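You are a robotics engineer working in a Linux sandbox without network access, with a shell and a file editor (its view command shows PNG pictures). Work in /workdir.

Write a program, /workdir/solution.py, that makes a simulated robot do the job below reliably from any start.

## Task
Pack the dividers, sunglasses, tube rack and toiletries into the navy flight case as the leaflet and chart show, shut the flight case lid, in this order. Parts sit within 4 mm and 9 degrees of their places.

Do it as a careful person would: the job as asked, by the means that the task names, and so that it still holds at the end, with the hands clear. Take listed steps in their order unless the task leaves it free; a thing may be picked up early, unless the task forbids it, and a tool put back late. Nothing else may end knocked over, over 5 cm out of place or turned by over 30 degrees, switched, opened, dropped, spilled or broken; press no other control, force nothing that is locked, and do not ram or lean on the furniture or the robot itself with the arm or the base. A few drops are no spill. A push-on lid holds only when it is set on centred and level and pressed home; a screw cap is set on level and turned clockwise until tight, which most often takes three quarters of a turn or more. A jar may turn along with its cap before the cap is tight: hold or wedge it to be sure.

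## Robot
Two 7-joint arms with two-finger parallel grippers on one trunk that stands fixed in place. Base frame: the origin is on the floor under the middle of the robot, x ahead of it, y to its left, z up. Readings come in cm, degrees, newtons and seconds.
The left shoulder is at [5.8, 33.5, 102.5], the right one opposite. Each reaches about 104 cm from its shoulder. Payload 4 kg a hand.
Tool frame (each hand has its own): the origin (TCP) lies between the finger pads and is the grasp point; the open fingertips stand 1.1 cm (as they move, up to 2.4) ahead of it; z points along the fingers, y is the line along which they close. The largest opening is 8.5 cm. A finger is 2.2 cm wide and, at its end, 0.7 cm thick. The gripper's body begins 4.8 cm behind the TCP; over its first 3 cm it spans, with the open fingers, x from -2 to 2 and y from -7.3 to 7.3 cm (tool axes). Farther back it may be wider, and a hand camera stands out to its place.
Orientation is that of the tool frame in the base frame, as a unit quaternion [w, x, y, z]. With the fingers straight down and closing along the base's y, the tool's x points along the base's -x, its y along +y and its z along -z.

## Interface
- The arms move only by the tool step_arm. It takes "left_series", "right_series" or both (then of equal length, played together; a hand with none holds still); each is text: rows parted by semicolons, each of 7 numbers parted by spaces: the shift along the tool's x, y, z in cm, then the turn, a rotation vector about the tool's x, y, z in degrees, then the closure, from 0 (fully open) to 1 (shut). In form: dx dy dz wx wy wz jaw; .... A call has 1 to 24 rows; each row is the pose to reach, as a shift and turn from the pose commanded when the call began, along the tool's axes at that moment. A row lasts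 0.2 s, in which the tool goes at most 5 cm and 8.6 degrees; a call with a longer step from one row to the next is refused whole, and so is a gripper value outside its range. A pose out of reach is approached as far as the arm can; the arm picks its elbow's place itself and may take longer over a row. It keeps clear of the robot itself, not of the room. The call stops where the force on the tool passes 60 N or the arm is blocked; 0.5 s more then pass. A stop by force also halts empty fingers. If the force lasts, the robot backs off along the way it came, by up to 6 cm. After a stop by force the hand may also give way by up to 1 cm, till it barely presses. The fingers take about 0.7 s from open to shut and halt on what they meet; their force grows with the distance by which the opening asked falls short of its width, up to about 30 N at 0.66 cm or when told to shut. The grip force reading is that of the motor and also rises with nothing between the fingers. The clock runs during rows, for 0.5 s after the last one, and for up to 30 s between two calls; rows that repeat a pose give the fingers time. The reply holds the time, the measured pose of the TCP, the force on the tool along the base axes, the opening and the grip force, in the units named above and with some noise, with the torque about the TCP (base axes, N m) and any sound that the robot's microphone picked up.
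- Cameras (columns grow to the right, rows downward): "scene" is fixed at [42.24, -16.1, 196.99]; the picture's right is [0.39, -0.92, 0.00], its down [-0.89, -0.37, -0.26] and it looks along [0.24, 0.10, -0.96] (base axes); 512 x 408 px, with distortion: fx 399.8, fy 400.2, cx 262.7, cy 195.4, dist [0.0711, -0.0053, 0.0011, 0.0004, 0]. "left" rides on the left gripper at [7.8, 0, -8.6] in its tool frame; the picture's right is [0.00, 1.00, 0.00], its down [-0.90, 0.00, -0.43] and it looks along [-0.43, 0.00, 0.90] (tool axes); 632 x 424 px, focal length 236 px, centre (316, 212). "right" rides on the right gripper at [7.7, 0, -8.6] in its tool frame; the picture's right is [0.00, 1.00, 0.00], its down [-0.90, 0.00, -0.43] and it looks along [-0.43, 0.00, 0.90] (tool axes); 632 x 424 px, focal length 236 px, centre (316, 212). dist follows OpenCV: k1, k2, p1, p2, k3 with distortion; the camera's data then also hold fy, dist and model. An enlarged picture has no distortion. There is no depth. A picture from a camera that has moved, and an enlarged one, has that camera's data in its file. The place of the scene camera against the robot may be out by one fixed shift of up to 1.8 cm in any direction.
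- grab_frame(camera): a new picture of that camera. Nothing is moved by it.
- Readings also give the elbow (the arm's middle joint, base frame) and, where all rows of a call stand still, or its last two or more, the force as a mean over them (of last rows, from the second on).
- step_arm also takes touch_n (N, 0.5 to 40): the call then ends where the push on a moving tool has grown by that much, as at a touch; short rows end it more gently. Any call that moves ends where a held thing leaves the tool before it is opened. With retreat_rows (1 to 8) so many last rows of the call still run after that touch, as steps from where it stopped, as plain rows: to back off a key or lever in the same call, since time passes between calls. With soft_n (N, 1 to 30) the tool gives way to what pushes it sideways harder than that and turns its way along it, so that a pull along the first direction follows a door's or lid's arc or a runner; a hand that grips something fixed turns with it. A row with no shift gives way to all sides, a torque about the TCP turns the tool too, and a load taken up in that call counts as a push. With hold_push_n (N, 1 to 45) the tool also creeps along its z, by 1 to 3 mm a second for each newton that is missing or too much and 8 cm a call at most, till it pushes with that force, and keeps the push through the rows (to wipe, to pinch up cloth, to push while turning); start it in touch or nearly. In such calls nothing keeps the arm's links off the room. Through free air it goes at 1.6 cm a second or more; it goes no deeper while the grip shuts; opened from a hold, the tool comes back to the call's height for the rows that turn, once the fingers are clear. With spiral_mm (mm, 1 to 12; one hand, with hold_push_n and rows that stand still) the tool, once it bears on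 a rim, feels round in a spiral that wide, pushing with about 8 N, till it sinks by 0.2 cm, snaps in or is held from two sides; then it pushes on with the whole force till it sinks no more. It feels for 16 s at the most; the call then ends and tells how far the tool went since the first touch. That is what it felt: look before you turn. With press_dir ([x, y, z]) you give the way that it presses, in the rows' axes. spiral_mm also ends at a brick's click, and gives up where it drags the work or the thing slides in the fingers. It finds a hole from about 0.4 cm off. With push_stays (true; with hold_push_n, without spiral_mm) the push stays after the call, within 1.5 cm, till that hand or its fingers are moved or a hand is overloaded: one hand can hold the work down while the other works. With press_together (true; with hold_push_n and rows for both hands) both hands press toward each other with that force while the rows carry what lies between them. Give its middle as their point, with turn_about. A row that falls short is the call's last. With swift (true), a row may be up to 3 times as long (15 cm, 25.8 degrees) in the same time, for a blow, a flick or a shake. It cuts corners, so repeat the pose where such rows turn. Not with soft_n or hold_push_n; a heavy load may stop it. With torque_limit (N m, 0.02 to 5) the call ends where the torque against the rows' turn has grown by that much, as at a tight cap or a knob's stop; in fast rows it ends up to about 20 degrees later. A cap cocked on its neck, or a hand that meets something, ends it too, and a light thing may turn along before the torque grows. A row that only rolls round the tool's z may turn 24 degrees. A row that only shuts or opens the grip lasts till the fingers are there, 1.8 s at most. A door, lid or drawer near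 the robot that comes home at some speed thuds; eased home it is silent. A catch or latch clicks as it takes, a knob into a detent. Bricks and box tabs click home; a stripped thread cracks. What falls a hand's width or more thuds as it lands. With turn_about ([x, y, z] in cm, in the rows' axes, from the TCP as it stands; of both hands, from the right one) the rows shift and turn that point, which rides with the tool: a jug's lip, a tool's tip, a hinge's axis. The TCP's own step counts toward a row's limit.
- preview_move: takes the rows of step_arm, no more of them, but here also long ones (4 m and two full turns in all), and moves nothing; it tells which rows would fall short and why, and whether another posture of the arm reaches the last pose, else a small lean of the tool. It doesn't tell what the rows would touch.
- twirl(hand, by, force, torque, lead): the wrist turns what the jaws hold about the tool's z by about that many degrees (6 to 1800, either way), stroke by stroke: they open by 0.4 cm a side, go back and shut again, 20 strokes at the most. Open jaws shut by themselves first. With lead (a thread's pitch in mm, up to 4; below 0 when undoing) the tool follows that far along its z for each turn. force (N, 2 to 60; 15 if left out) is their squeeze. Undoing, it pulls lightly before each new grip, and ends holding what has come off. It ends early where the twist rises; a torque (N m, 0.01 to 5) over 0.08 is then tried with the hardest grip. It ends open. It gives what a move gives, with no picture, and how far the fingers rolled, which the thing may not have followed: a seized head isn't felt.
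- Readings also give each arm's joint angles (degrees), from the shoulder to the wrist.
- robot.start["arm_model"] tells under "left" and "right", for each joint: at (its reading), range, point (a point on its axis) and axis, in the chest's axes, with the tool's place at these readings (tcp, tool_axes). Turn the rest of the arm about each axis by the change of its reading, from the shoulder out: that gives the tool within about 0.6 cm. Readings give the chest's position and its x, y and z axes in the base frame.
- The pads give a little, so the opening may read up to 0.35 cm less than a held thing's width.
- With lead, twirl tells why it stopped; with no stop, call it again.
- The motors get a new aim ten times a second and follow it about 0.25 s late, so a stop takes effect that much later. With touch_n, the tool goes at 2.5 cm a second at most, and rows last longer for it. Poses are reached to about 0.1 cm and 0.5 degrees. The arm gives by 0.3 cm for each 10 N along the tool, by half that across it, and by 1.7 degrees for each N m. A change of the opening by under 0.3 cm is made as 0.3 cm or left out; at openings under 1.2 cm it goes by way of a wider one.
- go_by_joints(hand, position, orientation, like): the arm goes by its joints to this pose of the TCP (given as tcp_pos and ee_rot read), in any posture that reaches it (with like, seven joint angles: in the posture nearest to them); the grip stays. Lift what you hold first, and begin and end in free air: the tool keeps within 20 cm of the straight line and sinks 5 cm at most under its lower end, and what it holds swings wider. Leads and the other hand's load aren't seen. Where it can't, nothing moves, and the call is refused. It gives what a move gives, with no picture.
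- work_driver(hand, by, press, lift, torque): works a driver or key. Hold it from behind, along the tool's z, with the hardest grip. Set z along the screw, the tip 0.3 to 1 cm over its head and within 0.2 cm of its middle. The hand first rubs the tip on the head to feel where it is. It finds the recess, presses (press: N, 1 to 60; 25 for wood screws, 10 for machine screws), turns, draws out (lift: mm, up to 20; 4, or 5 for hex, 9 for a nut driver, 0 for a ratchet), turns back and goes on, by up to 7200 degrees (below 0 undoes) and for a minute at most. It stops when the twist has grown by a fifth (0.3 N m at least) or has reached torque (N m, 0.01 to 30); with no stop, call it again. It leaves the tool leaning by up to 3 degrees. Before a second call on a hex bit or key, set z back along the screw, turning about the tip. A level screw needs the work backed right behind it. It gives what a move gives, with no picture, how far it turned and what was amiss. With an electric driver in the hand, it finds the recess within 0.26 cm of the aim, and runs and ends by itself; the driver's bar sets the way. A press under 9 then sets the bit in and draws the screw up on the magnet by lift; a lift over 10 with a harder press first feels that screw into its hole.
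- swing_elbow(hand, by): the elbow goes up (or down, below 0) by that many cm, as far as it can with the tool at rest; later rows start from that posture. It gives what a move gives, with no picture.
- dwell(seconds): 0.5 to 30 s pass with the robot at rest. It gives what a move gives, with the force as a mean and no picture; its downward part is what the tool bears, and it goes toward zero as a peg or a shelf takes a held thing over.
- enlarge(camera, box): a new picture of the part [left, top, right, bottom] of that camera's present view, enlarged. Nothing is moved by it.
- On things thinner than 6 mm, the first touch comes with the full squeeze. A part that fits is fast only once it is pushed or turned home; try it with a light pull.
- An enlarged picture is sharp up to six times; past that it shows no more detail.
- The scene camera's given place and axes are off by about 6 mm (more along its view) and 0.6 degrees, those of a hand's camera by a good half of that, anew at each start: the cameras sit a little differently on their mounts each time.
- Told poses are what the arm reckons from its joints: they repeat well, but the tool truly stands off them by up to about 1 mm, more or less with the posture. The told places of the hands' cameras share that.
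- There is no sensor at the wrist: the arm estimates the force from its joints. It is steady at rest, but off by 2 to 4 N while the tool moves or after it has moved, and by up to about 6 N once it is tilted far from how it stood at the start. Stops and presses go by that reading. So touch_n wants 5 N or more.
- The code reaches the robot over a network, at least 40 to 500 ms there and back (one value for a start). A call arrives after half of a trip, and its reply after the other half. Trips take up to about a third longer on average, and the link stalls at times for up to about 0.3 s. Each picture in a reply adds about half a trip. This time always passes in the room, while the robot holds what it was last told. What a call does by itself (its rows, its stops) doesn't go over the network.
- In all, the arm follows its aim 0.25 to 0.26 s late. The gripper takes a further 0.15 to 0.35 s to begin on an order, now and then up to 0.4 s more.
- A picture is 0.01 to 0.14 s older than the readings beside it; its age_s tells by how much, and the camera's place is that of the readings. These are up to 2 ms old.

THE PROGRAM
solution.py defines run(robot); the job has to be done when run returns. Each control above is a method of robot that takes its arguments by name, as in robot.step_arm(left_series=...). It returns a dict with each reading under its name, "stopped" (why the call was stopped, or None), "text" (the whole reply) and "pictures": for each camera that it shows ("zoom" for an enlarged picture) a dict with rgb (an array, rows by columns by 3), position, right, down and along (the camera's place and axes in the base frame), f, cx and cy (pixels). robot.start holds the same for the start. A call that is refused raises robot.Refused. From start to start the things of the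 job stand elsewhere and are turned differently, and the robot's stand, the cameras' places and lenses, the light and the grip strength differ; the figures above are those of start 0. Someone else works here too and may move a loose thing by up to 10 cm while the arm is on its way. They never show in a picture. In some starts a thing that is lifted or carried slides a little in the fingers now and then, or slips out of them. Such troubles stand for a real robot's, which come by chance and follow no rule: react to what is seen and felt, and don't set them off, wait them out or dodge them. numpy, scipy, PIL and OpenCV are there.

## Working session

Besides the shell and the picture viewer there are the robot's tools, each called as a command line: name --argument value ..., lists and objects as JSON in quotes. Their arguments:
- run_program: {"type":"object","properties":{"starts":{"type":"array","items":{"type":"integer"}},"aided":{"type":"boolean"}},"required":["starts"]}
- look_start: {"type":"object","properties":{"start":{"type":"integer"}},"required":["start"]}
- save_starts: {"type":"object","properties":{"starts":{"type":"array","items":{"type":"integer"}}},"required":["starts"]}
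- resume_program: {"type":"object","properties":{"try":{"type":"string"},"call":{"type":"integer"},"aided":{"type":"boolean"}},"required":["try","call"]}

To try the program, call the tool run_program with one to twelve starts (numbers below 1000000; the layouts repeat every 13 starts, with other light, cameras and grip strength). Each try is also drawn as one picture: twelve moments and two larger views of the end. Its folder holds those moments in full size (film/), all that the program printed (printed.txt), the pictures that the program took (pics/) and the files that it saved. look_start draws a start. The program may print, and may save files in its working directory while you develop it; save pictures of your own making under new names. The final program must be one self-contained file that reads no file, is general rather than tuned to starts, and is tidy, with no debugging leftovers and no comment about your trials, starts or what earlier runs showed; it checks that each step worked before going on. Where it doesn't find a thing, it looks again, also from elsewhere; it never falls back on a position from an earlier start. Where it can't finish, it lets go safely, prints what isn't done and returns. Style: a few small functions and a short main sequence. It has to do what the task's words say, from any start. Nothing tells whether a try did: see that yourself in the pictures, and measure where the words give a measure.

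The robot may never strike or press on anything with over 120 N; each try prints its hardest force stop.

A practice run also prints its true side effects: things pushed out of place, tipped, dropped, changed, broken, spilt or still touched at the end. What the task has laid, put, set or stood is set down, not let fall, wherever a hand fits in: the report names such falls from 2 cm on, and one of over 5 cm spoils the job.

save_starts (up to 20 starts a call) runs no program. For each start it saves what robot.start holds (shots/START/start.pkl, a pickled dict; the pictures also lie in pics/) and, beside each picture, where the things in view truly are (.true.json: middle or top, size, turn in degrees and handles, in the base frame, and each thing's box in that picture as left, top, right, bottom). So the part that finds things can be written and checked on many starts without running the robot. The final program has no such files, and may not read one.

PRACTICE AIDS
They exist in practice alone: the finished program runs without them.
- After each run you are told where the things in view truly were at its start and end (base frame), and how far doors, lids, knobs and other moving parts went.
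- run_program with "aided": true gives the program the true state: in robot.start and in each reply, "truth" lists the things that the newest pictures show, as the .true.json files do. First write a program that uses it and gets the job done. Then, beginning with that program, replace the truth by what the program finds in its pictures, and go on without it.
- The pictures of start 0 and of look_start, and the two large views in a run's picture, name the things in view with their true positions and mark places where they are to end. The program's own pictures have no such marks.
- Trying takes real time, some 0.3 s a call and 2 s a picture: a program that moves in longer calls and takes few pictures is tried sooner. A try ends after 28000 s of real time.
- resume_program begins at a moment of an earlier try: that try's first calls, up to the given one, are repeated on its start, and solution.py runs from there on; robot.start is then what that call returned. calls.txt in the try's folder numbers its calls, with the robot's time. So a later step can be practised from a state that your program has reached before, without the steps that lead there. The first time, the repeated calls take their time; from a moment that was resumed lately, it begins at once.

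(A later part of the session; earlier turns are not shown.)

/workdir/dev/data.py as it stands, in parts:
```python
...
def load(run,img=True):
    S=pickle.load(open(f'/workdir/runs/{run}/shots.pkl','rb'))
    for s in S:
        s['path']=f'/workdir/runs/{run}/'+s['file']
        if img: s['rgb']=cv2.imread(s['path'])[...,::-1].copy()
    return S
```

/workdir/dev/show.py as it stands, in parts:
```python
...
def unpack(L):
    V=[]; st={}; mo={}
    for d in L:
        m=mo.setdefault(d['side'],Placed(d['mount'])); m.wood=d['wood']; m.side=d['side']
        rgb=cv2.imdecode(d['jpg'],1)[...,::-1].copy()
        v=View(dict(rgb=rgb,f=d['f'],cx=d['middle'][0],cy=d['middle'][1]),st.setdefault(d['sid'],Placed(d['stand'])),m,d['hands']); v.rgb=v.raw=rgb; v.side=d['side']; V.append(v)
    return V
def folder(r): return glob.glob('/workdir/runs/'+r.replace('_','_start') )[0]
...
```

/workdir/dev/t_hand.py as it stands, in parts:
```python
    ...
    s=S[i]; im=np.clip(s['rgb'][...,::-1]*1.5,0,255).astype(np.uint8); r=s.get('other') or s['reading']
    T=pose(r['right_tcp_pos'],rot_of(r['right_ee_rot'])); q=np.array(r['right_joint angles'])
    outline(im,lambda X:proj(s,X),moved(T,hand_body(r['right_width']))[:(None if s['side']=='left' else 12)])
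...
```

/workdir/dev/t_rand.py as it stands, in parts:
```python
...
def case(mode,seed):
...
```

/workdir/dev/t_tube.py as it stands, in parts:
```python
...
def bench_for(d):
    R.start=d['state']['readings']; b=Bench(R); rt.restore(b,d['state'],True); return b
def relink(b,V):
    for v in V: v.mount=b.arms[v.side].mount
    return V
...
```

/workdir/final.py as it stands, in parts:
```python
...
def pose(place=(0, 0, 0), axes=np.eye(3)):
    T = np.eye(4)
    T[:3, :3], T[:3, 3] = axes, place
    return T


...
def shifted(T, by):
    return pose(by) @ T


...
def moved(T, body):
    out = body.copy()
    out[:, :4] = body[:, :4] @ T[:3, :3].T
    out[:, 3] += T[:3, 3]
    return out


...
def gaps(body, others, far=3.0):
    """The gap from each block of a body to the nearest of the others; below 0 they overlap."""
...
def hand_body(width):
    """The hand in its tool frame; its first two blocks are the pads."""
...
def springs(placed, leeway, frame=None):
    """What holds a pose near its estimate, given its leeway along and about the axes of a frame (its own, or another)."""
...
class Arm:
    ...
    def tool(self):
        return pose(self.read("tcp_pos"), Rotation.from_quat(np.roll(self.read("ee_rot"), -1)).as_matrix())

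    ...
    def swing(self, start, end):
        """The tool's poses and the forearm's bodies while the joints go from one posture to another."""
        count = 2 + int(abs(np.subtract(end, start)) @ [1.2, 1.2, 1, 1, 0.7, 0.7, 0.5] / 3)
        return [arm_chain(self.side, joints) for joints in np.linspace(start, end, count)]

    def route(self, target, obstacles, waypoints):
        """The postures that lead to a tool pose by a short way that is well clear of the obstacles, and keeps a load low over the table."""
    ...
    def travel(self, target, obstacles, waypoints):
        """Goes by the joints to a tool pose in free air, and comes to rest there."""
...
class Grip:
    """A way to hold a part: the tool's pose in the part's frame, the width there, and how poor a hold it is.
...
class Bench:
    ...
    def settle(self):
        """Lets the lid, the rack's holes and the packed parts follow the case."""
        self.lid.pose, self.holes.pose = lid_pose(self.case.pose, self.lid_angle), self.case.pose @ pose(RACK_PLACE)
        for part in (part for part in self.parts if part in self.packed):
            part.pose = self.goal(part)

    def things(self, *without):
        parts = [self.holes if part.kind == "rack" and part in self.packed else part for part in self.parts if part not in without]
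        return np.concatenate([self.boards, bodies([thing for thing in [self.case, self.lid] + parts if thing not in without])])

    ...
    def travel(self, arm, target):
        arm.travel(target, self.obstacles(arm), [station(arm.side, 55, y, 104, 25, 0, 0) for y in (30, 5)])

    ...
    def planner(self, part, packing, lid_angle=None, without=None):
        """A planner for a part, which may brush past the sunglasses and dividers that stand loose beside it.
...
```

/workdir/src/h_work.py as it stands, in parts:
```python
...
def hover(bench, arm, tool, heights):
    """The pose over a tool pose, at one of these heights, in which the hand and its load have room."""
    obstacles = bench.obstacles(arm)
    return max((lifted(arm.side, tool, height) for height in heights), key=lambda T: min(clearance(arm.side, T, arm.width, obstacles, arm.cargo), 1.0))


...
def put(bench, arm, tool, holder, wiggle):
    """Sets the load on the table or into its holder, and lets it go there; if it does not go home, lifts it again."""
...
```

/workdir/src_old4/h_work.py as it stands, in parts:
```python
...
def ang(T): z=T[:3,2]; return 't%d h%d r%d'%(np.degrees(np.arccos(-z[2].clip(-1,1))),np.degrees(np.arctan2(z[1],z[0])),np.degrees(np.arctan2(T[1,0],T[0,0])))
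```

run_program --starts '[59,60,61,62,63,64,66,67,68,69,70,71]'

```text
start 59: the program ran to its end; ended at 1655 s after 967 calls; force stops 0; side effects: none; picture: runs/024_start59/film.png
truly, at the start (base frame, cm): tan divider middle [52.0, 37.7, 76.0], turned 59.0 degrees; tan divider middle [71.3, 23.4, 75.5], turned -180.0 degrees; tan divider middle [65.8, 35.1, 76.1], turned -87.0 degrees; folded white sunglasses middle [76.1, 35.7, 77.1], turned -87.0 degrees; folded green sunglasses middle [70.9, 35.4, 77.1], turned -87.0 degrees; folded yellow sunglasses middle [87.7, 40.7, 75.4], turned 59.0 degrees; cream tube rack middle [71.1, -15.6, 76.0], turned -87.0 degrees; sun cream tube middle [68.4, -46.4, 78.4], turned -135.0 degrees; night cream tube middle [67.7, -27.2, 78.1], turned 162.0 degrees; foot cream tube middle [69.5, -35.1, 78.4], turned 133.0 degrees; face wash tube middle [83.8, -24.8, 78.1], turned 16.0 degrees; hand gel bottle middle [60.6, -26.6, 77.7], turned -23.0 degrees; perfume roller middle [58.6, -33.1, 77.6], turned 83.0 degrees; lip balm stick middle [74.8, -37.2, 77.2], turned 18.0 degrees; eye drop bottle middle [55.1, -25.5, 77.0], turned -110.0 degrees; mint tin middle [55.4, -16.6, 75.3], turned 61.0 degrees
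truly, at the end (base frame, cm): tan divider middle [70.4, 10.1, 76.0], turned 90.0 degrees; tan divider middle [74.1, 10.2, 76.0], turned 90.0 degrees; tan divider middle [66.8, 10.2, 76.0], turned -90.0 degrees; folded white sunglasses middle [75.9, 10.2, 77.0], turned -89.0 degrees; folded green sunglasses middle [72.3, 10.1, 77.0], turned -90.0 degrees; folded yellow sunglasses middle [68.7, 10.1, 77.0], turned -90.0 degrees; cream tube rack middle [68.0, -3.1, 76.5], turned 91.0 degrees; sun cream tube middle [74.6, -0.3, 78.8], turned -90.0 degrees; night cream tube middle [74.7, -5.8, 78.5], turned 88.0 degrees; foot cream tube middle [70.2, -0.3, 78.8], turned 90.0 degrees; hand gel bottle middle [65.8, -0.3, 78.2], turned -70.0 degrees; perfume roller middle [65.9, -5.9, 78.1], turned -24.0 degrees; lip balm stick middle [61.3, -0.3, 77.7], turned -10.0 degrees; eye drop bottle middle [61.4, -6.0, 77.5], turned -53.0 degrees; mint tin middle [61.8, 15.4, 75.8], turned -62.0 degrees; travel adapter middle [61.8, 4.9, 76.3], turned -90.0 degrees
Looking again: the yellow sunglasses is not where it was. All is packed and the lid is shut. caught 0 real 1176 cpu 126 MB 264

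start 60: the program ran to its end; ended at 1450 s after 899 calls; force stops 0; side effects: none; picture: runs/024_start60/film.png
truly, at the start (base frame, cm): tan divider middle [53.9, 28.3, 76.1], turned -91.0 degrees; tan divider middle [59.1, 28.2, 76.1], turned -91.0 degrees; tan divider middle [57.6, 16.9, 75.5], turned 3.0 degrees; folded white sunglasses middle [87.0, 24.6, 76.5], turned -111.0 degrees; folded green sunglasses middle [69.4, 28.0, 77.1], turned -91.0 degrees; folded yellow sunglasses middle [76.4, 33.5, 77.1], turned -92.0 degrees; cream tube rack middle [73.9, -21.4, 76.0], turned -92.0 degrees; sun cream tube middle [61.5, -41.9, 78.4], turned -147.0 degrees; night cream tube middle [70.5, -44.4, 78.1], turned -61.0 degrees; foot cream tube middle [86.7, -30.9, 78.4], turned -78.0 degrees; face wash tube middle [71.7, -52.2, 78.1], turned 85.0 degrees; hand gel bottle middle [52.1, -15.5, 77.7], turned -25.0 degrees; perfume roller middle [85.5, -38.4, 77.6], turned 157.0 degrees; lip balm stick middle [63.9, -48.8, 77.2], turned 114.0 degrees; eye drop bottle middle [53.9, -5.9, 77.0], turned -117.0 degrees; mint tin middle [56.5, -28.1, 75.3], turned -98.0 degrees
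truly, at the end (base frame, cm): tan divider middle [70.6, 5.2, 76.0], turned -90.0 degrees; tan divider middle [66.9, 5.2, 76.0], turned -90.0 degrees; tan divider middle [74.2, 5.2, 76.0], turned -90.0 degrees; folded white sunglasses middle [76.1, 5.1, 77.0], turned -90.0 degrees; folded green sunglasses middle [72.4, 5.2, 77.0], turned -90.0 degrees; folded yellow sunglasses middle [68.8, 5.2, 77.0], turned -90.0 degrees; cream tube rack middle [68.1, -8.2, 76.5], turned -90.0 degrees; sun cream tube middle [74.7, -5.4, 78.8], turned 90.0 degrees; night cream tube middle [74.7, -11.0, 78.5], turned 92.0 degrees; face wash tube middle [70.3, -11.1, 78.5], turned 90.0 degrees; hand gel bottle middle [65.9, -5.4, 78.2], turned -76.0 degrees; perfume roller middle [65.9, -11.1, 78.1], turned -108.0 degrees; lip balm stick middle [61.4, -5.4, 77.7], turned 88.0 degrees; eye drop bottle middle [61.5, -11.1, 77.5], turned -8.0 degrees; mint tin middle [61.8, 10.4, 75.8], turned -58.0 degrees; earplug pot middle [61.9, 5.2, 76.0], turned 39.0 degrees
Looking again: the tube rack is not where it was. All is packed and the lid is shut. caught 0 real 1091 cpu 116 MB 254

start 61: the program ran to its end; ended at 1505 s after 860 calls; force stops 0; side effects: none; picture: runs/024_start61/film.png
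truly, at the start (base frame, cm): tan divider middle [55.0, 32.0, 76.1], turned -90.0 degrees; tan divider middle [60.1, 39.6, 76.1], turned 90.0 degrees; tan divider middle [51.1, 28.4, 75.5], turned -93.0 degrees; folded white sunglasses middle [76.2, 27.2, 77.1], turned -83.0 degrees; folded green sunglasses middle [73.1, 41.6, 76.8], turned 133.0 degrees; folded yellow sunglasses middle [88.7, 25.8, 76.5], turned -95.0 degrees; cream tube rack middle [71.5, -18.5, 76.0], turned 99.0 degrees; sun cream tube middle [54.0, -13.7, 78.4], turned 126.0 degrees; night cream tube middle [69.5, -28.6, 78.1], turned 82.0 degrees; foot cream tube middle [68.8, -34.6, 78.4], turned 107.0 degrees; face wash tube middle [73.9, -35.3, 78.1], turned 122.0 degrees; hand gel bottle middle [83.6, -39.2, 77.7], turned -4.0 degrees; perfume roller middle [64.6, -40.7, 77.6], turned -2.0 degrees; lip balm stick middle [90.3, -17.4, 77.2], turned 0.0 degrees; eye drop bottle middle [52.8, -41.6, 77.0], turned -69.0 degrees; mint tin middle [54.5, -24.5, 75.3], turned -105.0 degrees
truly, at the end (base frame, cm): tan divider middle [74.1, 10.1, 76.0], turned 90.0 degrees; tan divider middle [70.5, 10.2, 76.0], turned -90.0 degrees; tan divider middle [66.9, 10.2, 76.0], turned -90.0 degrees; folded white sunglasses middle [76.1, 10.3, 77.0], turned -90.0 degrees; folded green sunglasses middle [72.3, 10.1, 77.0], turned -90.0 degrees; folded yellow sunglasses middle [68.8, 10.1, 77.0], turned -90.0 degrees; cream tube rack middle [68.0, -3.1, 76.5], turned -90.0 degrees; sun cream tube middle [74.6, -0.4, 78.8], turned 90.0 degrees; night cream tube middle [74.6, -5.9, 78.5], turned 86.0 degrees; foot cream tube middle [70.3, -0.4, 78.8], turned -88.0 degrees; face wash tube middle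 [70.3, -5.9, 78.5], turned -89.0 degrees; hand gel bottle middle [65.8, -0.4, 78.2], turned -82.0 degrees; perfume roller middle [65.9, -5.9, 78.1], turned -15.0 degrees; eye drop bottle middle [61.4, -5.9, 77.5], turned 93.0 degrees; mint tin middle [61.9, 15.3, 75.8], turned -168.0 degrees; earplug pot middle [61.8, 10.1, 76.0], turned -87.0 degrees
All is packed and the lid is shut. caught 0 real 1175 cpu 125 MB 256

start 62: the program ran to its end; ended at 1406 s after 828 calls; force stops 0; side effects: none; picture: runs/024_start62/film.png
truly, at the start (base frame, cm): tan divider middle [52.1, 30.5, 76.1], turned 61.0 degrees; tan divider middle [60.2, 27.0, 76.1], turned -90.0 degrees; tan divider middle [54.8, 8.8, 75.5], turned 90.0 degrees; folded white sunglasses middle [71.8, 41.3, 76.5], turned -12.0 degrees; folded green sunglasses middle [70.3, 24.4, 77.1], turned 95.0 degrees; folded yellow sunglasses middle [89.9, 22.1, 76.5], turned 55.0 degrees; cream tube rack middle [73.7, -24.6, 76.0], turned -90.0 degrees; sun cream tube middle [68.4, -42.3, 78.4], turned 26.0 degrees; night cream tube middle [55.9, -32.3, 78.1], turned 52.0 degrees; foot cream tube middle [66.4, -48.8, 78.4], turned -140.0 degrees; face wash tube middle [84.6, -40.0, 78.1], turned -136.0 degrees; hand gel bottle middle [85.5, -47.2, 77.7], turned -166.0 degrees; perfume roller middle [72.3, -50.3, 77.6], turned 46.0 degrees; eye drop bottle middle [58.9, -27.0, 77.0], turned -164.0 degrees; mint tin middle [75.4, -36.7, 75.3], turned -5.0 degrees; earplug pot middle [57.2, -39.0, 75.5], turned 125.0 degrees
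truly, at the end (base frame, cm): tan divider middle [70.6, 5.2, 76.0], turned 90.0 degrees; tan divider middle [74.2, 5.1, 76.0], turned -90.0 degrees; tan divider middle [67.0, 5.2, 76.0], turned -90.0 degrees; folded white sunglasses middle [76.2, 5.1, 77.0], turned -90.0 degrees; folded green sunglasses middle [72.4, 5.1, 77.0], turned -90.0 degrees; folded yellow sunglasses middle [68.8, 5.2, 77.0], turned -90.0 degrees; cream tube rack middle [68.0, -8.0, 76.5], turned 90.0 degrees; sun cream tube middle [74.6, -5.3, 78.8], turned 90.0 degrees; night cream tube middle [74.7, -10.9, 78.5], turned 90.0 degrees; foot cream tube middle [70.2, -5.3, 78.8], turned -90.0 degrees; face wash tube middle [70.3, -10.9, 78.5], turned -88.0 degrees; hand gel bottle middle [65.8, -5.2, 78.2], turned 157.0 degrees; perfume roller middle [65.8, -10.8, 78.1], turned -163.0 degrees; eye drop bottle middle [61.4, -10.8, 77.5], turned -10.0 degrees; mint tin middle [62.0, 10.4, 75.8], turned 147.0 degrees; earplug pot middle [62.0, 5.2, 76.0], turned -95.0 degrees
All is packed and the lid is shut. caught 0 real 1121 cpu 123 MB 269

start 63: the program ran to its end; ended at 1209 s after 794 calls; force stops 0; side effects: none; picture: runs/024_start63/film.png
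truly, at the start (base frame, cm): tan divider middle [56.0, 41.0, 76.1], turned -91.0 degrees; tan divider middle [51.0, 41.6, 75.5], turned 96.0 degrees; tan divider middle [66.4, 40.9, 76.1], turned -91.0 degrees; folded white sunglasses middle [76.8, 40.8, 77.1], turned -91.0 degrees; folded green sunglasses middle [72.1, 43.3, 77.1], turned -97.0 degrees; folded yellow sunglasses middle [82.0, 40.7, 77.1], turned -91.0 degrees; cream tube rack middle [82.1, -13.3, 76.0], turned 92.0 degrees; sun cream tube middle [83.9, -25.3, 78.4], turned 52.0 degrees; night cream tube middle [71.1, -34.9, 78.1], turned -83.0 degrees; foot cream tube middle [77.3, -33.8, 78.4], turned -63.0 degrees; face wash tube middle [55.4, -20.3, 78.1], turned -133.0 degrees; hand gel bottle middle [64.4, -12.7, 77.7], turned 171.0 degrees; perfume roller middle [66.3, -22.9, 77.6], turned 28.0 degrees; lip balm stick middle [71.7, -28.9, 77.2], turned 137.0 degrees; eye drop bottle middle [66.0, -28.4, 77.0], turned 104.0 degrees; mint tin middle [52.9, -8.8, 75.3], turned 78.0 degrees
truly, at the end (base frame, cm): tan divider middle [70.7, 15.2, 76.0], turned -90.0 degrees; tan divider middle [74.2, 15.2, 76.0], turned 90.0 degrees; tan divider middle [67.0, 15.3, 76.0], turned 90.0 degrees; folded white sunglasses middle [76.1, 15.3, 77.0], turned -90.0 degrees; folded green sunglasses middle [72.6, 15.2, 77.0], turned -90.0 degrees; folded yellow sunglasses middle [69.1, 15.3, 77.0], turned -90.0 degrees; cream tube rack middle [68.1, 1.9, 76.5], turned 90.0 degrees; night cream tube middle [74.8, -1.0, 78.5], turned 87.0 degrees; foot cream tube middle [70.3, 4.6, 78.8], turned 92.0 degrees; face wash tube middle [70.4, -0.9, 78.5], turned -90.0 degrees; hand gel bottle middle [65.9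, 4.7, 78.2], turned -60.0 degrees; perfume roller middle [65.9, -1.0, 78.1], turned -125.0 degrees; lip balm stick middle [61.5, 4.8, 77.7], turned 74.0 degrees; eye drop bottle middle [61.6, -0.9, 77.5], turned -97.0 degrees; mint tin middle [62.0, 20.4, 75.8], turned -54.0 degrees; earplug pot middle [62.0, 15.3, 76.0], turned 86.0 degrees
All is packed and the lid is shut. caught 0 real 992 cpu 103 MB 254

start 64: the program ran to its end; ended at 1524 s after 986 calls; force stops 0; side effects: none; picture: runs/024_start64/film.png
truly, at the start (base frame, cm): tan divider middle [55.3, 20.4, 76.1], turned -79.0 degrees; tan divider middle [60.4, 21.4, 76.1], turned -79.0 degrees; tan divider middle [66.2, 18.7, 76.1], turned 101.0 degrees; folded white sunglasses middle [75.7, 24.4, 77.1], turned -79.0 degrees; folded green sunglasses middle [73.1, 18.9, 77.1], turned -77.0 degrees; folded yellow sunglasses middle [87.6, 27.6, 75.4], turned 61.0 degrees; cream tube rack middle [72.8, -28.6, 76.0], turned -88.0 degrees; sun cream tube middle [63.0, -51.0, 78.4], turned 60.0 degrees; night cream tube middle [53.2, -27.4, 78.1], turned 179.0 degrees; foot cream tube middle [76.8, -52.3, 78.4], turned -153.0 degrees; face wash tube middle [92.2, -18.2, 78.1], turned -57.0 degrees; hand gel bottle middle [50.5, -37.7, 77.7], turned -3.0 degrees; perfume roller middle [58.6, -28.8, 77.6], turned -167.0 degrees; lip balm stick middle [65.0, -38.8, 77.2], turned 40.0 degrees; eye drop bottle middle [63.8, -45.0, 77.0], turned 175.0 degrees; mint tin middle [77.2, -42.4, 75.3], turned -55.0 degrees
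truly, at the end (base frame, cm): tan divider middle [74.2, 0.2, 76.0], turned -90.0 degrees; tan divider middle [67.0, 0.2, 76.0], turned -90.0 degrees; tan divider middle [70.6, 0.2, 76.0], turned 90.0 degrees; folded white sunglasses middle [76.1, 0.4, 77.0], turned -90.0 degrees; folded green sunglasses middle [72.6, 0.2, 77.0], turned -90.0 degrees; folded yellow sunglasses middle [68.7, 0.1, 77.0], turned -90.0 degrees; cream tube rack middle [68.1, -13.1, 76.5], turned -90.0 degrees; sun cream tube middle [74.7, -10.4, 78.8], turned 91.0 degrees; night cream tube middle [74.7, -15.9, 78.5], turned 90.0 degrees; foot cream tube middle [70.3, -10.3, 78.8], turned 90.0 degrees; hand gel bottle middle [65.9, -10.4, 78.2], turned -47.0 degrees; perfume roller middle [66.0, -16.0, 78.1], turned 42.0 degrees; lip balm stick middle [61.5, -10.3, 77.7], turned 44.0 degrees; eye drop bottle middle [61.5, -16.0, 77.5], turned 140.0 degrees; mint tin middle [61.9, 5.4, 75.8], turned -7.0 degrees; earplug pot middle [61.9, 0.1, 76.0], turned -22.0 degrees
Looking again: the plug slipped in the fingers. All is packed and the lid is shut. caught 0 real 1136 cpu 119 MB 255

start 66: the program ran to its end; ended at 1393 s after 833 calls; force stops 0; side effects: none; picture: runs/024_start66/film.png
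truly, at the start (base frame, cm): tan divider middle [56.9, 46.7, 76.1], turned -96.0 degrees; tan divider middle [62.0, 46.1, 76.1], turned -96.0 degrees; tan divider middle [67.2, 45.6, 76.1], turned -96.0 degrees; folded white sunglasses middle [77.2, 35.7, 76.9], turned 16.0 degrees; folded green sunglasses middle [52.2, 25.2, 76.5], turned -63.0 degrees; folded yellow sunglasses middle [88.2, 46.5, 75.0], turned 81.0 degrees; cream tube rack middle [74.7, -7.0, 76.0], turned -92.0 degrees; sun cream tube middle [81.4, -15.9, 78.4], turned 100.0 degrees; night cream tube middle [75.2, -20.4, 78.1], turned -128.0 degrees; foot cream tube middle [87.8, -9.4, 78.4], turned 21.0 degrees; face wash tube middle [65.8, -27.4, 78.1], turned 156.0 degrees; hand gel bottle middle [60.3, -18.2, 77.7], turned 128.0 degrees; perfume roller middle [67.7, -18.1, 77.6], turned -15.0 degrees; lip balm stick middle [80.1, -25.3, 77.2], turned -101.0 degrees; eye drop bottle middle [76.5, -35.8, 77.0], turned -83.0 degrees; mint tin middle [53.5, 7.6, 75.3], turned 1.0 degrees
truly, at the end (base frame, cm): tan divider middle [74.2, 20.2, 76.0], turned -90.0 degrees; tan divider middle [70.7, 20.2, 76.0], turned -90.0 degrees; tan divider middle [67.0, 20.2, 76.0], turned -90.0 degrees; folded white sunglasses middle [76.0, 20.2, 77.0], turned -90.0 degrees; folded green sunglasses middle [72.5, 20.1, 77.0], turned -90.0 degrees; folded yellow sunglasses middle [68.8, 20.2, 77.0], turned -90.0 degrees; cream tube rack middle [68.0, 6.9, 76.5], turned -89.0 degrees; sun cream tube middle [74.7, 9.7, 78.8], turned 90.0 degrees; night cream tube middle [74.8, 4.1, 78.5], turned -89.0 degrees; face wash tube middle [70.4, 4.1, 78.5], turned -89.0 degrees; hand gel bottle middle [65.9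, 9.6, 78.2], turned 153.0 degrees; perfume roller middle [66.0, 4.1, 78.1], turned -156.0 degrees; lip balm stick middle [61.3, 9.6, 77.7], turned -69.0 degrees; eye drop bottle middle [61.5, 4.0, 77.5], turned -1.0 degrees; mint tin middle [62.0, 25.3, 75.8], turned -134.0 degrees; earplug pot middle [62.0, 20.2, 76.0], turned -102.0 degrees
All is packed and the lid is shut. caught 1 real 1100 cpu 112 MB 254

start 67: the program ran to its end; ended at 1608 s after 1023 calls; force stops 0; side effects: none; picture: runs/024_start67/film.png
truly, at the start (base frame, cm): tan divider middle [60.5, 41.4, 76.1], turned -90.0 degrees; tan divider middle [65.7, 41.4, 76.1], turned -90.0 degrees; tan divider middle [55.8, 44.1, 75.5], turned -94.0 degrees; folded white sunglasses middle [71.6, 45.4, 77.1], turned -95.0 degrees; folded green sunglasses middle [76.1, 41.4, 77.1], turned -90.0 degrees; folded yellow sunglasses middle [90.1, 38.9, 76.9], turned 132.0 degrees; cream tube rack middle [78.0, -7.2, 76.0], turned -90.0 degrees; sun cream tube middle [74.6, -25.3, 78.4], turned -78.0 degrees; night cream tube middle [71.3, -35.6, 78.1], turned 1.0 degrees; foot cream tube middle [91.3, -10.3, 78.4], turned 43.0 degrees; face wash tube middle [66.1, -20.1, 78.1], turned 16.0 degrees; hand gel bottle middle [85.3, -25.0, 77.7], turned 52.0 degrees; perfume roller middle [64.6, -4.4, 77.6], turned -162.0 degrees; lip balm stick middle [58.2, -3.0, 77.2], turned -30.0 degrees; eye drop bottle middle [59.0, 20.6, 77.0], turned 159.0 degrees; mint tin middle [58.7, -9.6, 75.3], turned -33.0 degrees
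truly, at the end (base frame, cm): tan divider middle [79.2, 20.2, 76.0], turned -90.0 degrees; tan divider middle [71.9, 20.1, 76.0], turned -90.0 degrees; tan divider middle [75.6, 20.2, 76.0], turned -90.0 degrees; folded white sunglasses middle [81.1, 20.2, 77.1], turned -89.0 degrees; folded green sunglasses middle [77.4, 20.2, 77.0], turned -90.0 degrees; folded yellow sunglasses middle [74.0, 20.1, 77.0], turned -88.0 degrees; cream tube rack middle [73.0, 6.9, 76.5], turned -89.0 degrees; sun cream tube middle [79.7, 9.8, 78.8], turned -92.0 degrees; night cream tube middle [79.8, 4.1, 78.5], turned 90.0 degrees; face wash tube middle [75.4, 4.2, 78.5], turned -92.0 degrees; hand gel bottle middle [70.9, 9.7, 78.2], turned 150.0 degrees; perfume roller middle [70.9, 4.0, 78.1], turned 38.0 degrees; lip balm stick middle [66.3, 9.6, 77.7], turned 149.0 degrees; eye drop bottle middle [66.4, 4.0, 77.5], turned -100.0 degrees; mint tin middle [67.0, 25.4, 75.8], turned 98.0 degrees; earplug pot middle [67.0, 20.2, 76.0], turned -101.0 degrees
Looking again: the face wash slipped in the fingers. All is packed and the lid is shut. caught 0 real 1239 cpu 139 MB 256

start 68: the program ran to its end; ended at 1716 s after 1085 calls; force stops 0; side effects: none; picture: runs/024_start68/film.png
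truly, at the start (base frame, cm): tan divider middle [49.1, 22.8, 75.5], turned -90.0 degrees; tan divider middle [59.8, 29.7, 76.1], turned -92.0 degrees; tan divider middle [65.0, 29.5, 76.1], turned -92.0 degrees; folded white sunglasses middle [75.4, 29.1, 77.1], turned -92.0 degrees; folded green sunglasses middle [70.2, 29.3, 77.1], turned -92.0 degrees; folded yellow sunglasses middle [85.2, 26.4, 75.7], turned -86.0 degrees; cream tube rack middle [94.6, -3.2, 76.0], turned 51.0 degrees; sun cream tube middle [59.6, -30.0, 78.4], turned 112.0 degrees; night cream tube middle [58.4, -38.8, 78.1], turned 80.0 degrees; foot cream tube middle [78.6, -36.8, 78.4], turned -23.0 degrees; face wash tube middle [52.2, -35.2, 78.1], turned -19.0 degrees; hand gel bottle middle [63.1, -35.9, 77.7], turned -175.0 degrees; perfume roller middle [65.7, -29.8, 77.6], turned 74.0 degrees; lip balm stick middle [78.6, -28.9, 77.2], turned -60.0 degrees; eye drop bottle middle [53.9, -26.2, 77.0], turned 72.0 degrees; mint tin middle [75.3, -17.9, 75.3], turned -32.0 degrees
truly, at the end (base frame, cm): tan divider middle [68.3, 5.1, 76.0], turned -90.0 degrees; tan divider middle [71.9, 5.2, 76.0], turned -90.0 degrees; tan divider middle [75.5, 5.2, 76.0], turned -90.0 degrees; folded white sunglasses middle [77.5, 5.3, 77.0], turned -90.0 degrees; folded green sunglasses middle [73.8, 5.2, 77.0], turned -90.0 degrees; folded yellow sunglasses middle [70.2, 5.0, 77.0], turned -90.0 degrees; sun cream tube middle [76.0, -5.4, 78.8], turned 94.0 degrees; night cream tube middle [76.1, -10.9, 78.5], turned 90.0 degrees; foot cream tube middle [71.6, -5.4, 78.8], turned 91.0 degrees; face wash tube middle [71.7, -11.0, 78.5], turned 92.0 degrees; hand gel bottle middle [67.2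, -5.4, 78.2], turned -41.0 degrees; perfume roller middle [67.3, -11.1, 78.1], turned -107.0 degrees; lip balm stick middle [62.8, -5.5, 77.7], turned -150.0 degrees; eye drop bottle middle [62.8, -11.1, 77.5], turned -27.0 degrees; mint tin middle [63.3, 10.3, 75.8], turned -84.0 degrees; earplug pot middle [63.3, 5.0, 76.0], turned 97.0 degrees
Looking again: the white sunglasses slipped in the fingers. Looking again: the night cream slipped in the fingers. All is packed and the lid is shut. caught 1 real 1294 cpu 134 MB 282

start 69: the program ran to its end; ended at 1746 s after 867 calls; force stops 0; side effects: none; picture: runs/024_start69/film.png
truly, at the start (base frame, cm): tan divider middle [50.9, 26.8, 75.9], turned -103.0 degrees; tan divider middle [91.0, 37.1, 75.5], turned 99.0 degrees; tan divider middle [65.2, 34.7, 76.1], turned -87.0 degrees; folded white sunglasses middle [75.6, 35.2, 77.1], turned -87.0 degrees; folded green sunglasses middle [70.4, 34.9, 77.1], turned -87.0 degrees; folded yellow sunglasses middle [87.4, 31.0, 75.0], turned -80.0 degrees; cream tube rack middle [73.6, -11.0, 76.0], turned -84.0 degrees; sun cream tube middle [49.8, -32.7, 78.4], turned 61.0 degrees; night cream tube middle [74.2, -21.4, 78.1], turned -9.0 degrees; foot cream tube middle [55.2, -8.0, 78.4], turned -91.0 degrees; face wash tube middle [70.5, -33.9, 78.1], turned 1.0 degrees; hand gel bottle middle [52.9, 4.9, 77.7], turned -69.0 degrees; perfume roller middle [56.8, -15.6, 77.6], turned 90.0 degrees; lip balm stick middle [63.2, -42.0, 77.2], turned -1.0 degrees; eye drop bottle middle [78.4, -29.6, 77.0], turned 123.0 degrees; mint tin middle [56.8, -32.0, 75.3], turned -101.0 degrees
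truly, at the end (base frame, cm): tan divider middle [67.0, 15.2, 76.0], turned 90.0 degrees; tan divider middle [74.2, 15.1, 76.0], turned 90.0 degrees; tan divider middle [70.6, 15.2, 76.0], turned -90.0 degrees; folded white sunglasses middle [76.1, 15.2, 77.1], turned -89.0 degrees; folded green sunglasses middle [72.5, 15.1, 77.0], turned -90.0 degrees; folded yellow sunglasses middle [68.8, 15.1, 77.0], turned -90.0 degrees; cream tube rack middle [68.1, 1.8, 76.5], turned -90.0 degrees; sun cream tube middle [74.8, 4.6, 78.8], turned 90.0 degrees; night cream tube middle [74.7, -1.0, 78.5], turned -91.0 degrees; foot cream tube middle [70.4, 4.6, 78.8], turned -91.0 degrees; face wash tube middle [70.4, -1.0, 78.5], turned 91.0 degrees; hand gel bottle middle [66.0, 4.6, 78.2], turned -153.0 degrees; perfume roller middle [66.0, -0.9, 78.1], turned -110.0 degrees; lip balm stick middle [61.4, 4.7, 77.7], turned 134.0 degrees; eye drop bottle middle [61.5, -1.0, 77.5], turned -175.0 degrees; mint tin middle [62.0, 20.4, 75.8], turned 103.0 degrees
All is packed and the lid is shut. caught 0 real 1233 cpu 124 MB 259

start 70: the program ran to its end; ended at 1778 s after 909 calls; force stops 0; side effects: none; picture: runs/024_start70/film.png
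truly, at the start (base frame, cm): tan divider middle [56.6, 30.6, 76.1], turned -88.0 degrees; tan divider middle [64.2, 29.9, 76.1], turned -90.0 degrees; tan divider middle [49.8, 40.2, 75.5], turned -99.0 degrees; folded white sunglasses middle [77.3, 31.2, 77.1], turned -88.0 degrees; folded green sunglasses middle [70.0, 45.9, 76.5], turned -22.0 degrees; folded yellow sunglasses middle [84.0, 35.3, 77.1], turned 89.0 degrees; cream tube rack middle [73.0, -17.2, 76.0], turned -90.0 degrees; sun cream tube middle [56.2, -14.4, 78.4], turned 12.0 degrees; night cream tube middle [68.5, -39.3, 78.1], turned 100.0 degrees; foot cream tube middle [77.5, -25.5, 78.4], turned -14.0 degrees; face wash tube middle [63.6, -32.6, 78.1], turned -46.0 degrees; hand gel bottle middle [76.5, -30.8, 77.7], turned -149.0 degrees; perfume roller middle [90.0, -17.2, 77.6], turned -55.0 degrees; lip balm stick middle [76.2, -39.9, 77.2], turned -82.0 degrees; eye drop bottle middle [86.3, -28.9, 77.0], turned 6.0 degrees; mint tin middle [59.8, -25.2, 75.3], turned -179.0 degrees
truly, at the end (base frame, cm): tan divider middle [70.6, 10.2, 76.0], turned 90.0 degrees; tan divider middle [74.2, 10.2, 76.0], turned -90.0 degrees; tan divider middle [67.0, 10.1, 76.0], turned -90.0 degrees; folded white sunglasses middle [76.1, 10.3, 77.0], turned -90.0 degrees; folded green sunglasses middle [72.4, 10.1, 77.0], turned -90.0 degrees; folded yellow sunglasses middle [68.7, 10.1, 77.0], turned -90.0 degrees; cream tube rack middle [68.1, -3.2, 76.5], turned -90.0 degrees; sun cream tube middle [74.7, -0.3, 78.8], turned 90.0 degrees; night cream tube middle [74.7, -6.0, 78.5], turned -89.0 degrees; foot cream tube middle [70.3, -0.5, 78.8], turned 90.0 degrees; face wash tube middle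 [70.3, -6.0, 78.5], turned 91.0 degrees; hand gel bottle middle [65.8, -0.3, 78.2], turned 10.0 degrees; lip balm stick middle [61.5, -0.3, 77.7], turned 142.0 degrees; eye drop bottle middle [61.5, -6.1, 77.5], turned 136.0 degrees; mint tin middle [61.9, 15.4, 75.8], turned 149.0 degrees; earplug pot middle [61.9, 10.2, 76.0], turned -76.0 degrees
Looking again: the lip balm slipped in the fingers. All is packed and the lid is shut. caught 1 real 1208 cpu 119 MB 254

start 71: the program ran to its end; ended at 1557 s after 954 calls; force stops 0; side effects: none; picture: runs/024_start71/film.png
truly, at the start (base frame, cm): tan divider middle [54.5, 11.0, 75.5], turned -85.0 degrees; tan divider middle [53.2, 43.7, 75.5], turned 51.0 degrees; tan divider middle [65.9, 33.2, 76.1], turned -98.0 degrees; folded white sunglasses middle [76.2, 31.8, 77.1], turned -98.0 degrees; folded green sunglasses middle [72.6, 31.8, 77.1], turned -98.0 degrees; folded yellow sunglasses middle [85.5, 35.9, 76.9], turned -59.0 degrees; cream tube rack middle [71.0, -17.7, 76.0], turned -90.0 degrees; sun cream tube middle [61.1, -34.9, 78.4], turned 51.0 degrees; night cream tube middle [52.5, -3.7, 78.1], turned 58.0 degrees; foot cream tube middle [83.7, -18.1, 78.4], turned -77.0 degrees; face wash tube middle [82.4, -38.5, 78.1], turned -58.0 degrees; hand gel bottle middle [69.8, -41.2, 77.7], turned -85.0 degrees; perfume roller middle [70.6, -28.3, 77.6], turned 115.0 degrees; lip balm stick middle [66.5, -34.6, 77.2], turned -36.0 degrees; eye drop bottle middle [90.3, -45.2, 77.0], turned 61.0 degrees; mint tin middle [56.7, -22.5, 75.3], turned -131.0 degrees
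truly, at the end (base frame, cm): tan divider middle [70.5, 10.2, 76.0], turned 90.0 degrees; tan divider middle [74.1, 10.2, 76.0], turned -90.0 degrees; tan divider middle [67.0, 10.2, 76.0], turned 90.0 degrees; folded white sunglasses middle [76.1, 10.3, 77.0], turned -89.0 degrees; folded green sunglasses middle [72.4, 10.1, 77.0], turned -90.0 degrees; folded yellow sunglasses middle [68.7, 10.1, 77.0], turned -90.0 degrees; cream tube rack middle [68.0, -3.1, 76.5], turned 90.0 degrees; sun cream tube middle [74.6, -0.4, 78.8], turned 90.0 degrees; night cream tube middle [74.6, -5.9, 78.5], turned 88.0 degrees; face wash tube middle [70.3, -5.9, 78.5], turned 91.0 degrees; hand gel bottle middle [65.9, -0.3, 78.2], turned 47.0 degrees; perfume roller middle [65.9, -5.8, 78.1], turned 4.0 degrees; lip balm stick middle [61.4, -0.3, 77.7], turned -131.0 degrees; mint tin middle [61.9, 15.4, 75.8], turned 159.0 degrees; earplug pot middle [61.9, 10.1, 76.0], turned 111.0 degrees; travel adapter middle [61.8, 4.9, 76.3], turned -90.0 degrees
Looking again: the yellow sunglasses slipped in the fingers. All is packed and the lid is shut. caught 0 real 1217 cpu 145 MB 281
```

```bash
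cd /workdir/runs; for r in 64 67 68 70 71; do echo == $r; grep -B4 -A1 "left the tool" 024_start$r/log.txt | cut -c1-130 | grep -v "^--"; grep "found" 024_start$r/log.txt | cut -c1-100; done; echo; grep -h "refine\|lid to\|lid end\|holder" 024_start68/log.txt | cut -c1-100
```

```text
== 64
  confirm 0.59 [0.33 1.06] #103@1034
  gripped 3.4 of 3.4 22.4 [ 0.8 -0.5  1.6]
  measure [0.71] hold [-0.05 -0.07 -0.04  0.25 -0.46 -0.2 ] #104@1043
  put t0 h-28 r0 ease 0.6 gap 0.52 reach 62.85
   stop stopped (right hand): the held thing left the tool; the commanded pose is now the measured one
   width 0.0
  found yellow sunglasses 0 0.58 [87.57 27.66 75.22] [-0.04  1.   -0.03]
  found plug 1 0.64 [ 59.82 -28.92  75.59] [ 0.01 -0.02  1.  ]
== 67
  confirm 0.65 [0.25 0.13] #70@691
  gripped 1.6 of 1.2 43.8 [-0.5  0.2 -0.8]
  measure [0.54] hold [-0.05 -0.06 -0.01  0.39  0.11  1.01] #71@700
  put t45 h90 r-88 ease 0.0 gap 0.83 reach 70.59
   stop stopped (right hand): the held thing left the tool; the commanded pose is now the measured one
   width 0.0
  found face wash 1 0.68 [67.81 -3.36 74.99] [-0.25 -0.96 -0.08]
== 68
  is off by [0.07 0.18]
white sunglasses left at [75.37 28.95 76.99] grip [ 0.   -0.34  5.65] 2.05 1.5 t13 h-2 r-92 cost 0.47 3.5
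  confirm 0.68 [0.03 0.15] #21@321
  gripped 2.25 of 2.05 41.6 [ 1.6 -1.   1.2]
   stop stopped in row 5 (left hand): the held thing left the tool; the commanded pose is now the measured one
   width 0.0
  is off by [0.1  0.48]
night cream right at [ 58.38 -38.81  77.84] grip [1.27 0.   7.39] 1.2 0.0 t55 h80 r-99 cost 1.64 4.7
  confirm 0.66 [0.11 1.13] #59@878
  gripped 1.65 of 1.2 42.4 [-2.6  1.3 -1.8]
   stop stopped in row 7 (right hand): the held thing left the tool; the commanded pose is now the measured one
   width 0.53
  found yellow sunglasses 0 0.62 [85.26 26.34 75.46] [ 0.02 -0.86 -0.51]
  found white sunglasses 1 0.62 [75.42 28.86 77.04] [-0.    0.02  1.  ]
  found night cream 1 0.71 [ 61.5  -21.34  77.87] [-0.  0.  1.]
== 70
  confirm 0.77 [0.12 0.74] #84@1027
  gripped 2.39 of 2.4 23.9 [ 1.1 -0.4 -0.1]
  measure [0.65] hold [-0.04 -0.07 -0.08  0.73 -0.48  0.11] #85@1039
  put t0 h111 r168 ease 0.0 gap 1.08 reach 64.98
   stop stopped (right hand): the held thing left the tool; the commanded pose is now the measured one
   width 0.0
  found lip balm 1 0.68 [ 70.88 -23.93  77.04] [ 0.   -0.01  1.  ]
== 71
  confirm 0.71 [0.04 0.39] #33@448
  gripped 2.17 of 2.05 40.9 [-1.6 -1.1  0.4]
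  measure [0.69] hold [-0.05 -0.01 -0.1   0.38 -0.19  0.53] #34@457
  put t25 h-78 r-92 ease 0.8 gap 0.35 reach 60.89
   stop stopped (left hand): the held thing left the tool; the commanded pose is now the measured one
   width 0.0
  found yellow sunglasses 1 0.66 [74.33 35.72 76.62] [-0.    1.   -0.02]

refine 0.6 [68.06 -0.11 73.79]
refine 0.6 [68.03 -0.1  73.81]
refine 0.61 [68.03 -0.12 73.83]
lid to 54.0 right 38 1.42
  lid end [-0.04  0.02  0.09  0.14 -0.05  0.02] [-1.   2.2 -1. ]
lid to 100.0 left 38 1.42
  lid end [ 0.05 -0.02 -0.01  0.1  -0.63  0.12] [ 0.  -1.7 -6. ]
   holder 0.4 157.37 [ 1.05 -0.03  0.01  0.07] 
refine 0.59 [69.47 -0.19 73.81]
refine 0.54 [69.46 -0.19 73.75]
lid to 0 right 38 1.42
  lid end [-0.01  0.1   0.32  0.15 -0.04  0.16] [-4.2  2.3  1. ]
```

```bash
cd /workdir/runs; grep -A22 "^lid to 54" 024_start68/log.txt | cut -c1-140; for r in 62 64; do grep -h "refine\|lid to\|lid end\|^lid\|holder" 024_start$r/log.txt | cut -c1-100; done
```

```text
lid to 54.0 right 38 1.42
  gripped 4.4 of 4.3 41.1 [-0.6  2.2 -2.1]
  lid end [-0.04  0.02  0.09  0.14 -0.05  0.02] [-1.   2.2 -1. ]
lid 0.47 53.29 #45@716
tube rack right at [94.58 -3.21 75.81] grip [-0.   -1.12  4.18] 4.0 2.0 t55 h50 r50 cost 3.08 5.5
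  confirm 0.87 [0.15 0.13] #46@726
  gripped 4.0 of 4.0 41.4 [-1.5  1.5 -3.5]
  measure [0.89] hold [ 0.02 -0.01  0.04  0.03  0.04  0.06] #47@735
lid to 100.0 left 38 1.42
  gripped 4.4 of 4.3 41.5 [-0.2 -0.7  3. ]
  lid end [ 0.05 -0.02 -0.01  0.1  -0.63  0.12] [ 0.  -1.7 -6. ]
lid 0.51 98.92 #48@795
  put t54 h89 r90 ease 0.0 gap 0.88 reach 62.39
   holder 0.4 157.37 [ 1.05 -0.03  0.01  0.07] 
  measure [0.86 0.62] hold [-0.36  0.    0.23 -0.15  0.06  0.17] #49@802
  measure [0.87 0.61] hold [-0.01  0.    0.03  0.06  0.07  0.02] #50@804
  down [ 0.02 -0.04  0.13] [-2.3  1.2  1.3]
  measure [0.82 0.67] hold [-0.02 -0.01 -0.01 -0.03 -0.09  0.07] #51@814
  confirm 0.83 [0.12 0.06] #52@819
  is off by [0.13 0.11]
sun cream right at [ 59.59 -30.08  78.21] grip [0.   0.41 6.52] 2.9 1.0 t15 h21 r-159 cost 0.18 5.2
  confirm 0.6 [0.01 0.71] #53@831
  gripped 3.2 of 2.9 41.0 [-0.8  2.3  0. ]
refine 0.54 [68.02 -0.08 73.73]
lid 0.39 99.34 #2@147
refine 0.64 [67.97 -0.02 73.91]
   holder 0.82 74.4 [ 0.02  0.21 -0.04 -0.  ] 
   holder 0.77 61.99 [ 0.03  0.21  0.01 -0.02] 
   holder 0.85 77.84 [-0.13  0.15 -0.03  0.03] 
   holder 0.82 66.57 [-0.02  0.2  -0.02 -0.07] 
lid to 54.0 right 38 1.42
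  lid end [-0.21  0.    0.18  0.23  0.11 -0.02] [-2.8 -1.6  5.8]
lid 0.54 53.69 #81@883
lid to 100.0 left 38 1.42
  lid end [-0.08  0.06 -0.03 -0.1  -0.04 -0.14] [-1.8  4.   1.4]
lid 0.55 98.79 #84@982
   holder 0.37 100.65 [0.02 0.03 0.   0.  ] 
refine 0.54 [68.04 -0.04 73.89]
lid 0.54 99.77 #114@1340
lid to 0 right 38 1.42
  lid end [ 0.07 -0.05  0.48 -0.03 -0.03 -0.17] [ 2.6 -3.8 -0.5]
lid 0.4 0.08 #115@1405
refine 0.61 [67.99 -4.93 73.84]
lid 0.45 99.5 #2@136
refine 0.61 [67.99 -4.94 73.84]
   holder 0.85 81.45 [ 0.19  0.01 -0.06 -0.09] 
   holder 0.8 63.95 [ 0.19 -0.03 -0.08 -0.03] 
lid to 54.0 right 38 1.42
  lid end [-0.02  0.01  0.12  0.1  -0.06 -0.04] [-0.2 -0.9  5.5]
lid 0.42 54.19 #66@693
lid to 100.0 left 38 1.42
  lid end [-0.16 -0.03 -0.04  0.03  0.29 -0.19] [-4.2 -0.2 -1.9]
lid 0.47 99.47 #69@791
   holder 0.82 58.46 [ 0.22  0.02 -0.08 -0.03] 
   holder 0.83 32.52 [ 0.16 -0.09 -0.09 -0.03] 
   holder 0.77 19.34 [ 0.18  0.04 -0.08 -0.  ] 
refine 0.58 [68.03 -4.96 73.78]
lid 0.49 99.34 #106@1176
refine 0.56 [68.01 -5.02 73.8 ]
lid 0.46 99.38 #126@1463
lid to 0 right 38 1.42
  lid end [-0.02  0.01  0.36 -0.06 -0.06 -0.04] [-2.2  0.6  7.6]
lid 0.37 0.15 #127@1523
```

```bash
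cd /workdir/dev; export OMP_NUM_THREADS=1 OPENBLAS_NUM_THREADS=1; cat > t_x.py <<'E'
from t_tube import *
import h_work
d=pickle.load(open(folder('024_68')+'/d048.pkl','rb')); b=bench_for(d); arm=b.arms['right']; part=arm.load; b.lid_angle=98.92; b.settle()
d2=pickle.load(open(folder('024_68')+'/d049.pkl','rb')); R2=d2['state']['readings']
P=b.planner(part,True); g=Grip(inv(arm.hold),arm.width); tool=P.put('right',g,'goal')[1]; tgt=hover(b,arm,tool,ENTRY['rack']+np.array([2.5,5,8]))
print('from',arm.tool[:3,3],ang(arm.tool),'to',tgt[:3,3],ang(tgt),R2['right_tcp_pos'],R2['right_joint angles'])
got={}; arm.travel=lambda t,ob,wp:got.update(r=arm.route(t,ob,wp)); b.travel(arm,tgt); r=got['r']; print(r.round(0))
ob=np.concatenate([b.case.body,b.lid.body])
for a,c in zip(r,r[1:]):
    S=arm.swing(a,c)
    print([(t[:3,3].round(0).astype(int).tolist(),round(float(gaps(moved(t,arm.cargo),ob,9.).min()),1),round(float(gaps(np.concatenate([moved(t,hand_body(4.0)),f]),ob,9.).min()),1)) for t,f in S[::max(len(S)//12,1)]])
E
python t_x.py; awk '$2>790 && $2<803' ../runs/024_start68/calls.txt
```

```text
from [ 46.01 -32.1  101.98] t55 h50 r49 to [68.08 -9.37 84.52] t54 h89 r90 [68.04, -9.41, 84.56] [-14.3, 66.4, -28.9, 64.8, -34.1, 58.5, 111.4]
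[[-86.  26. -63. 125. -50.  42. 117.]
 [-14.  65. -28.  66. -36.  59. 112.]]
[([47, -33, 101], 9.0, 9.0), ([49, -33, 102], 9.0, 9.0), ([52, -32, 103], 9.0, 9.0), ([54, -31, 103], 9.0, 9.0), ([57, -30, 102], 9.0, 9.0), ([59, -29, 101], 9.0, 9.0), ([61, -27, 100], 9.0, 9.0), ([63, -25, 98], 9.0, 9.0), ([65, -22, 96], 5.9, 9.0), ([66, -20, 94], 3.1, 9.0), ([67, -16, 91], 2.2, 8.7), ([68, -13, 88], 1.7, 7.0), ([68, -10, 85], 1.2, 5.3)]
467 792.0 s go_by_joints
468 793.6 s dwell
469 795.0 s step_arm
470 795.0 s enlarge
471 795.1 s enlarge
472 797.8 s go_by_joints
473 800.9 s go_by_joints
474 802.4 s dwell
475 802.5 s enlarge
476 802.6 s enlarge
```

```bash
cd /workdir/dev; export OMP_NUM_THREADS=1 OPENBLAS_NUM_THREADS=1; grep "^lid" ../runs/024_start68/log.txt; cat > t_x.py <<'E'
from t_tube import *
for n in (45,48):
    d=pickle.load(open(folder('024_68')+'/d%03d.pkl'%n,'rb')); b=bench_for(d); V=relink(b,unpack(d['views'])); T0=b.case.pose
    for dx in (0,1.4):
        b.case.pose=shifted(T0,[dx,0,0]); s=fit([b.case],V,springs(b.case,[.5,.5,.05,.01,.01,1]),COARSE,b.things(b.case,b.lid)); print(n,len(V),dx,s[b.case],b.case.pose[:3,3])
E
python t_x.py; python show.py 024_68 48 49
```

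```text
lid 0.45 99.6 #2@137
lid 0.51 99.63 #23@456
lid to 54.0 right 38 1.42
lid 0.47 53.29 #45@716
lid to 100.0 left 38 1.42
lid 0.51 98.92 #48@795
lid 0.45 99.75 #61@1029
lid 0.48 99.29 #127@1654
lid to 0 right 38 1.42
lid 0.45 0.15 #128@1715
45 2 0 (np.float64(0.5961583751158163), np.float64(350.40547805191454)) [68.11 -0.1  73.87]
45 2 1.4 (np.float64(0.35594028864999566), np.float64(393.3418974818999)) [69.02 -0.11 73.87]
48 2 0 (np.float64(0.5779962941161803), np.float64(332.67652069876397)) [69.42 -0.2  73.91]
48 2 1.4 (np.float64(0.5767016569893276), np.float64(333.0481841590526)) [69.42 -0.2  73.91]
```

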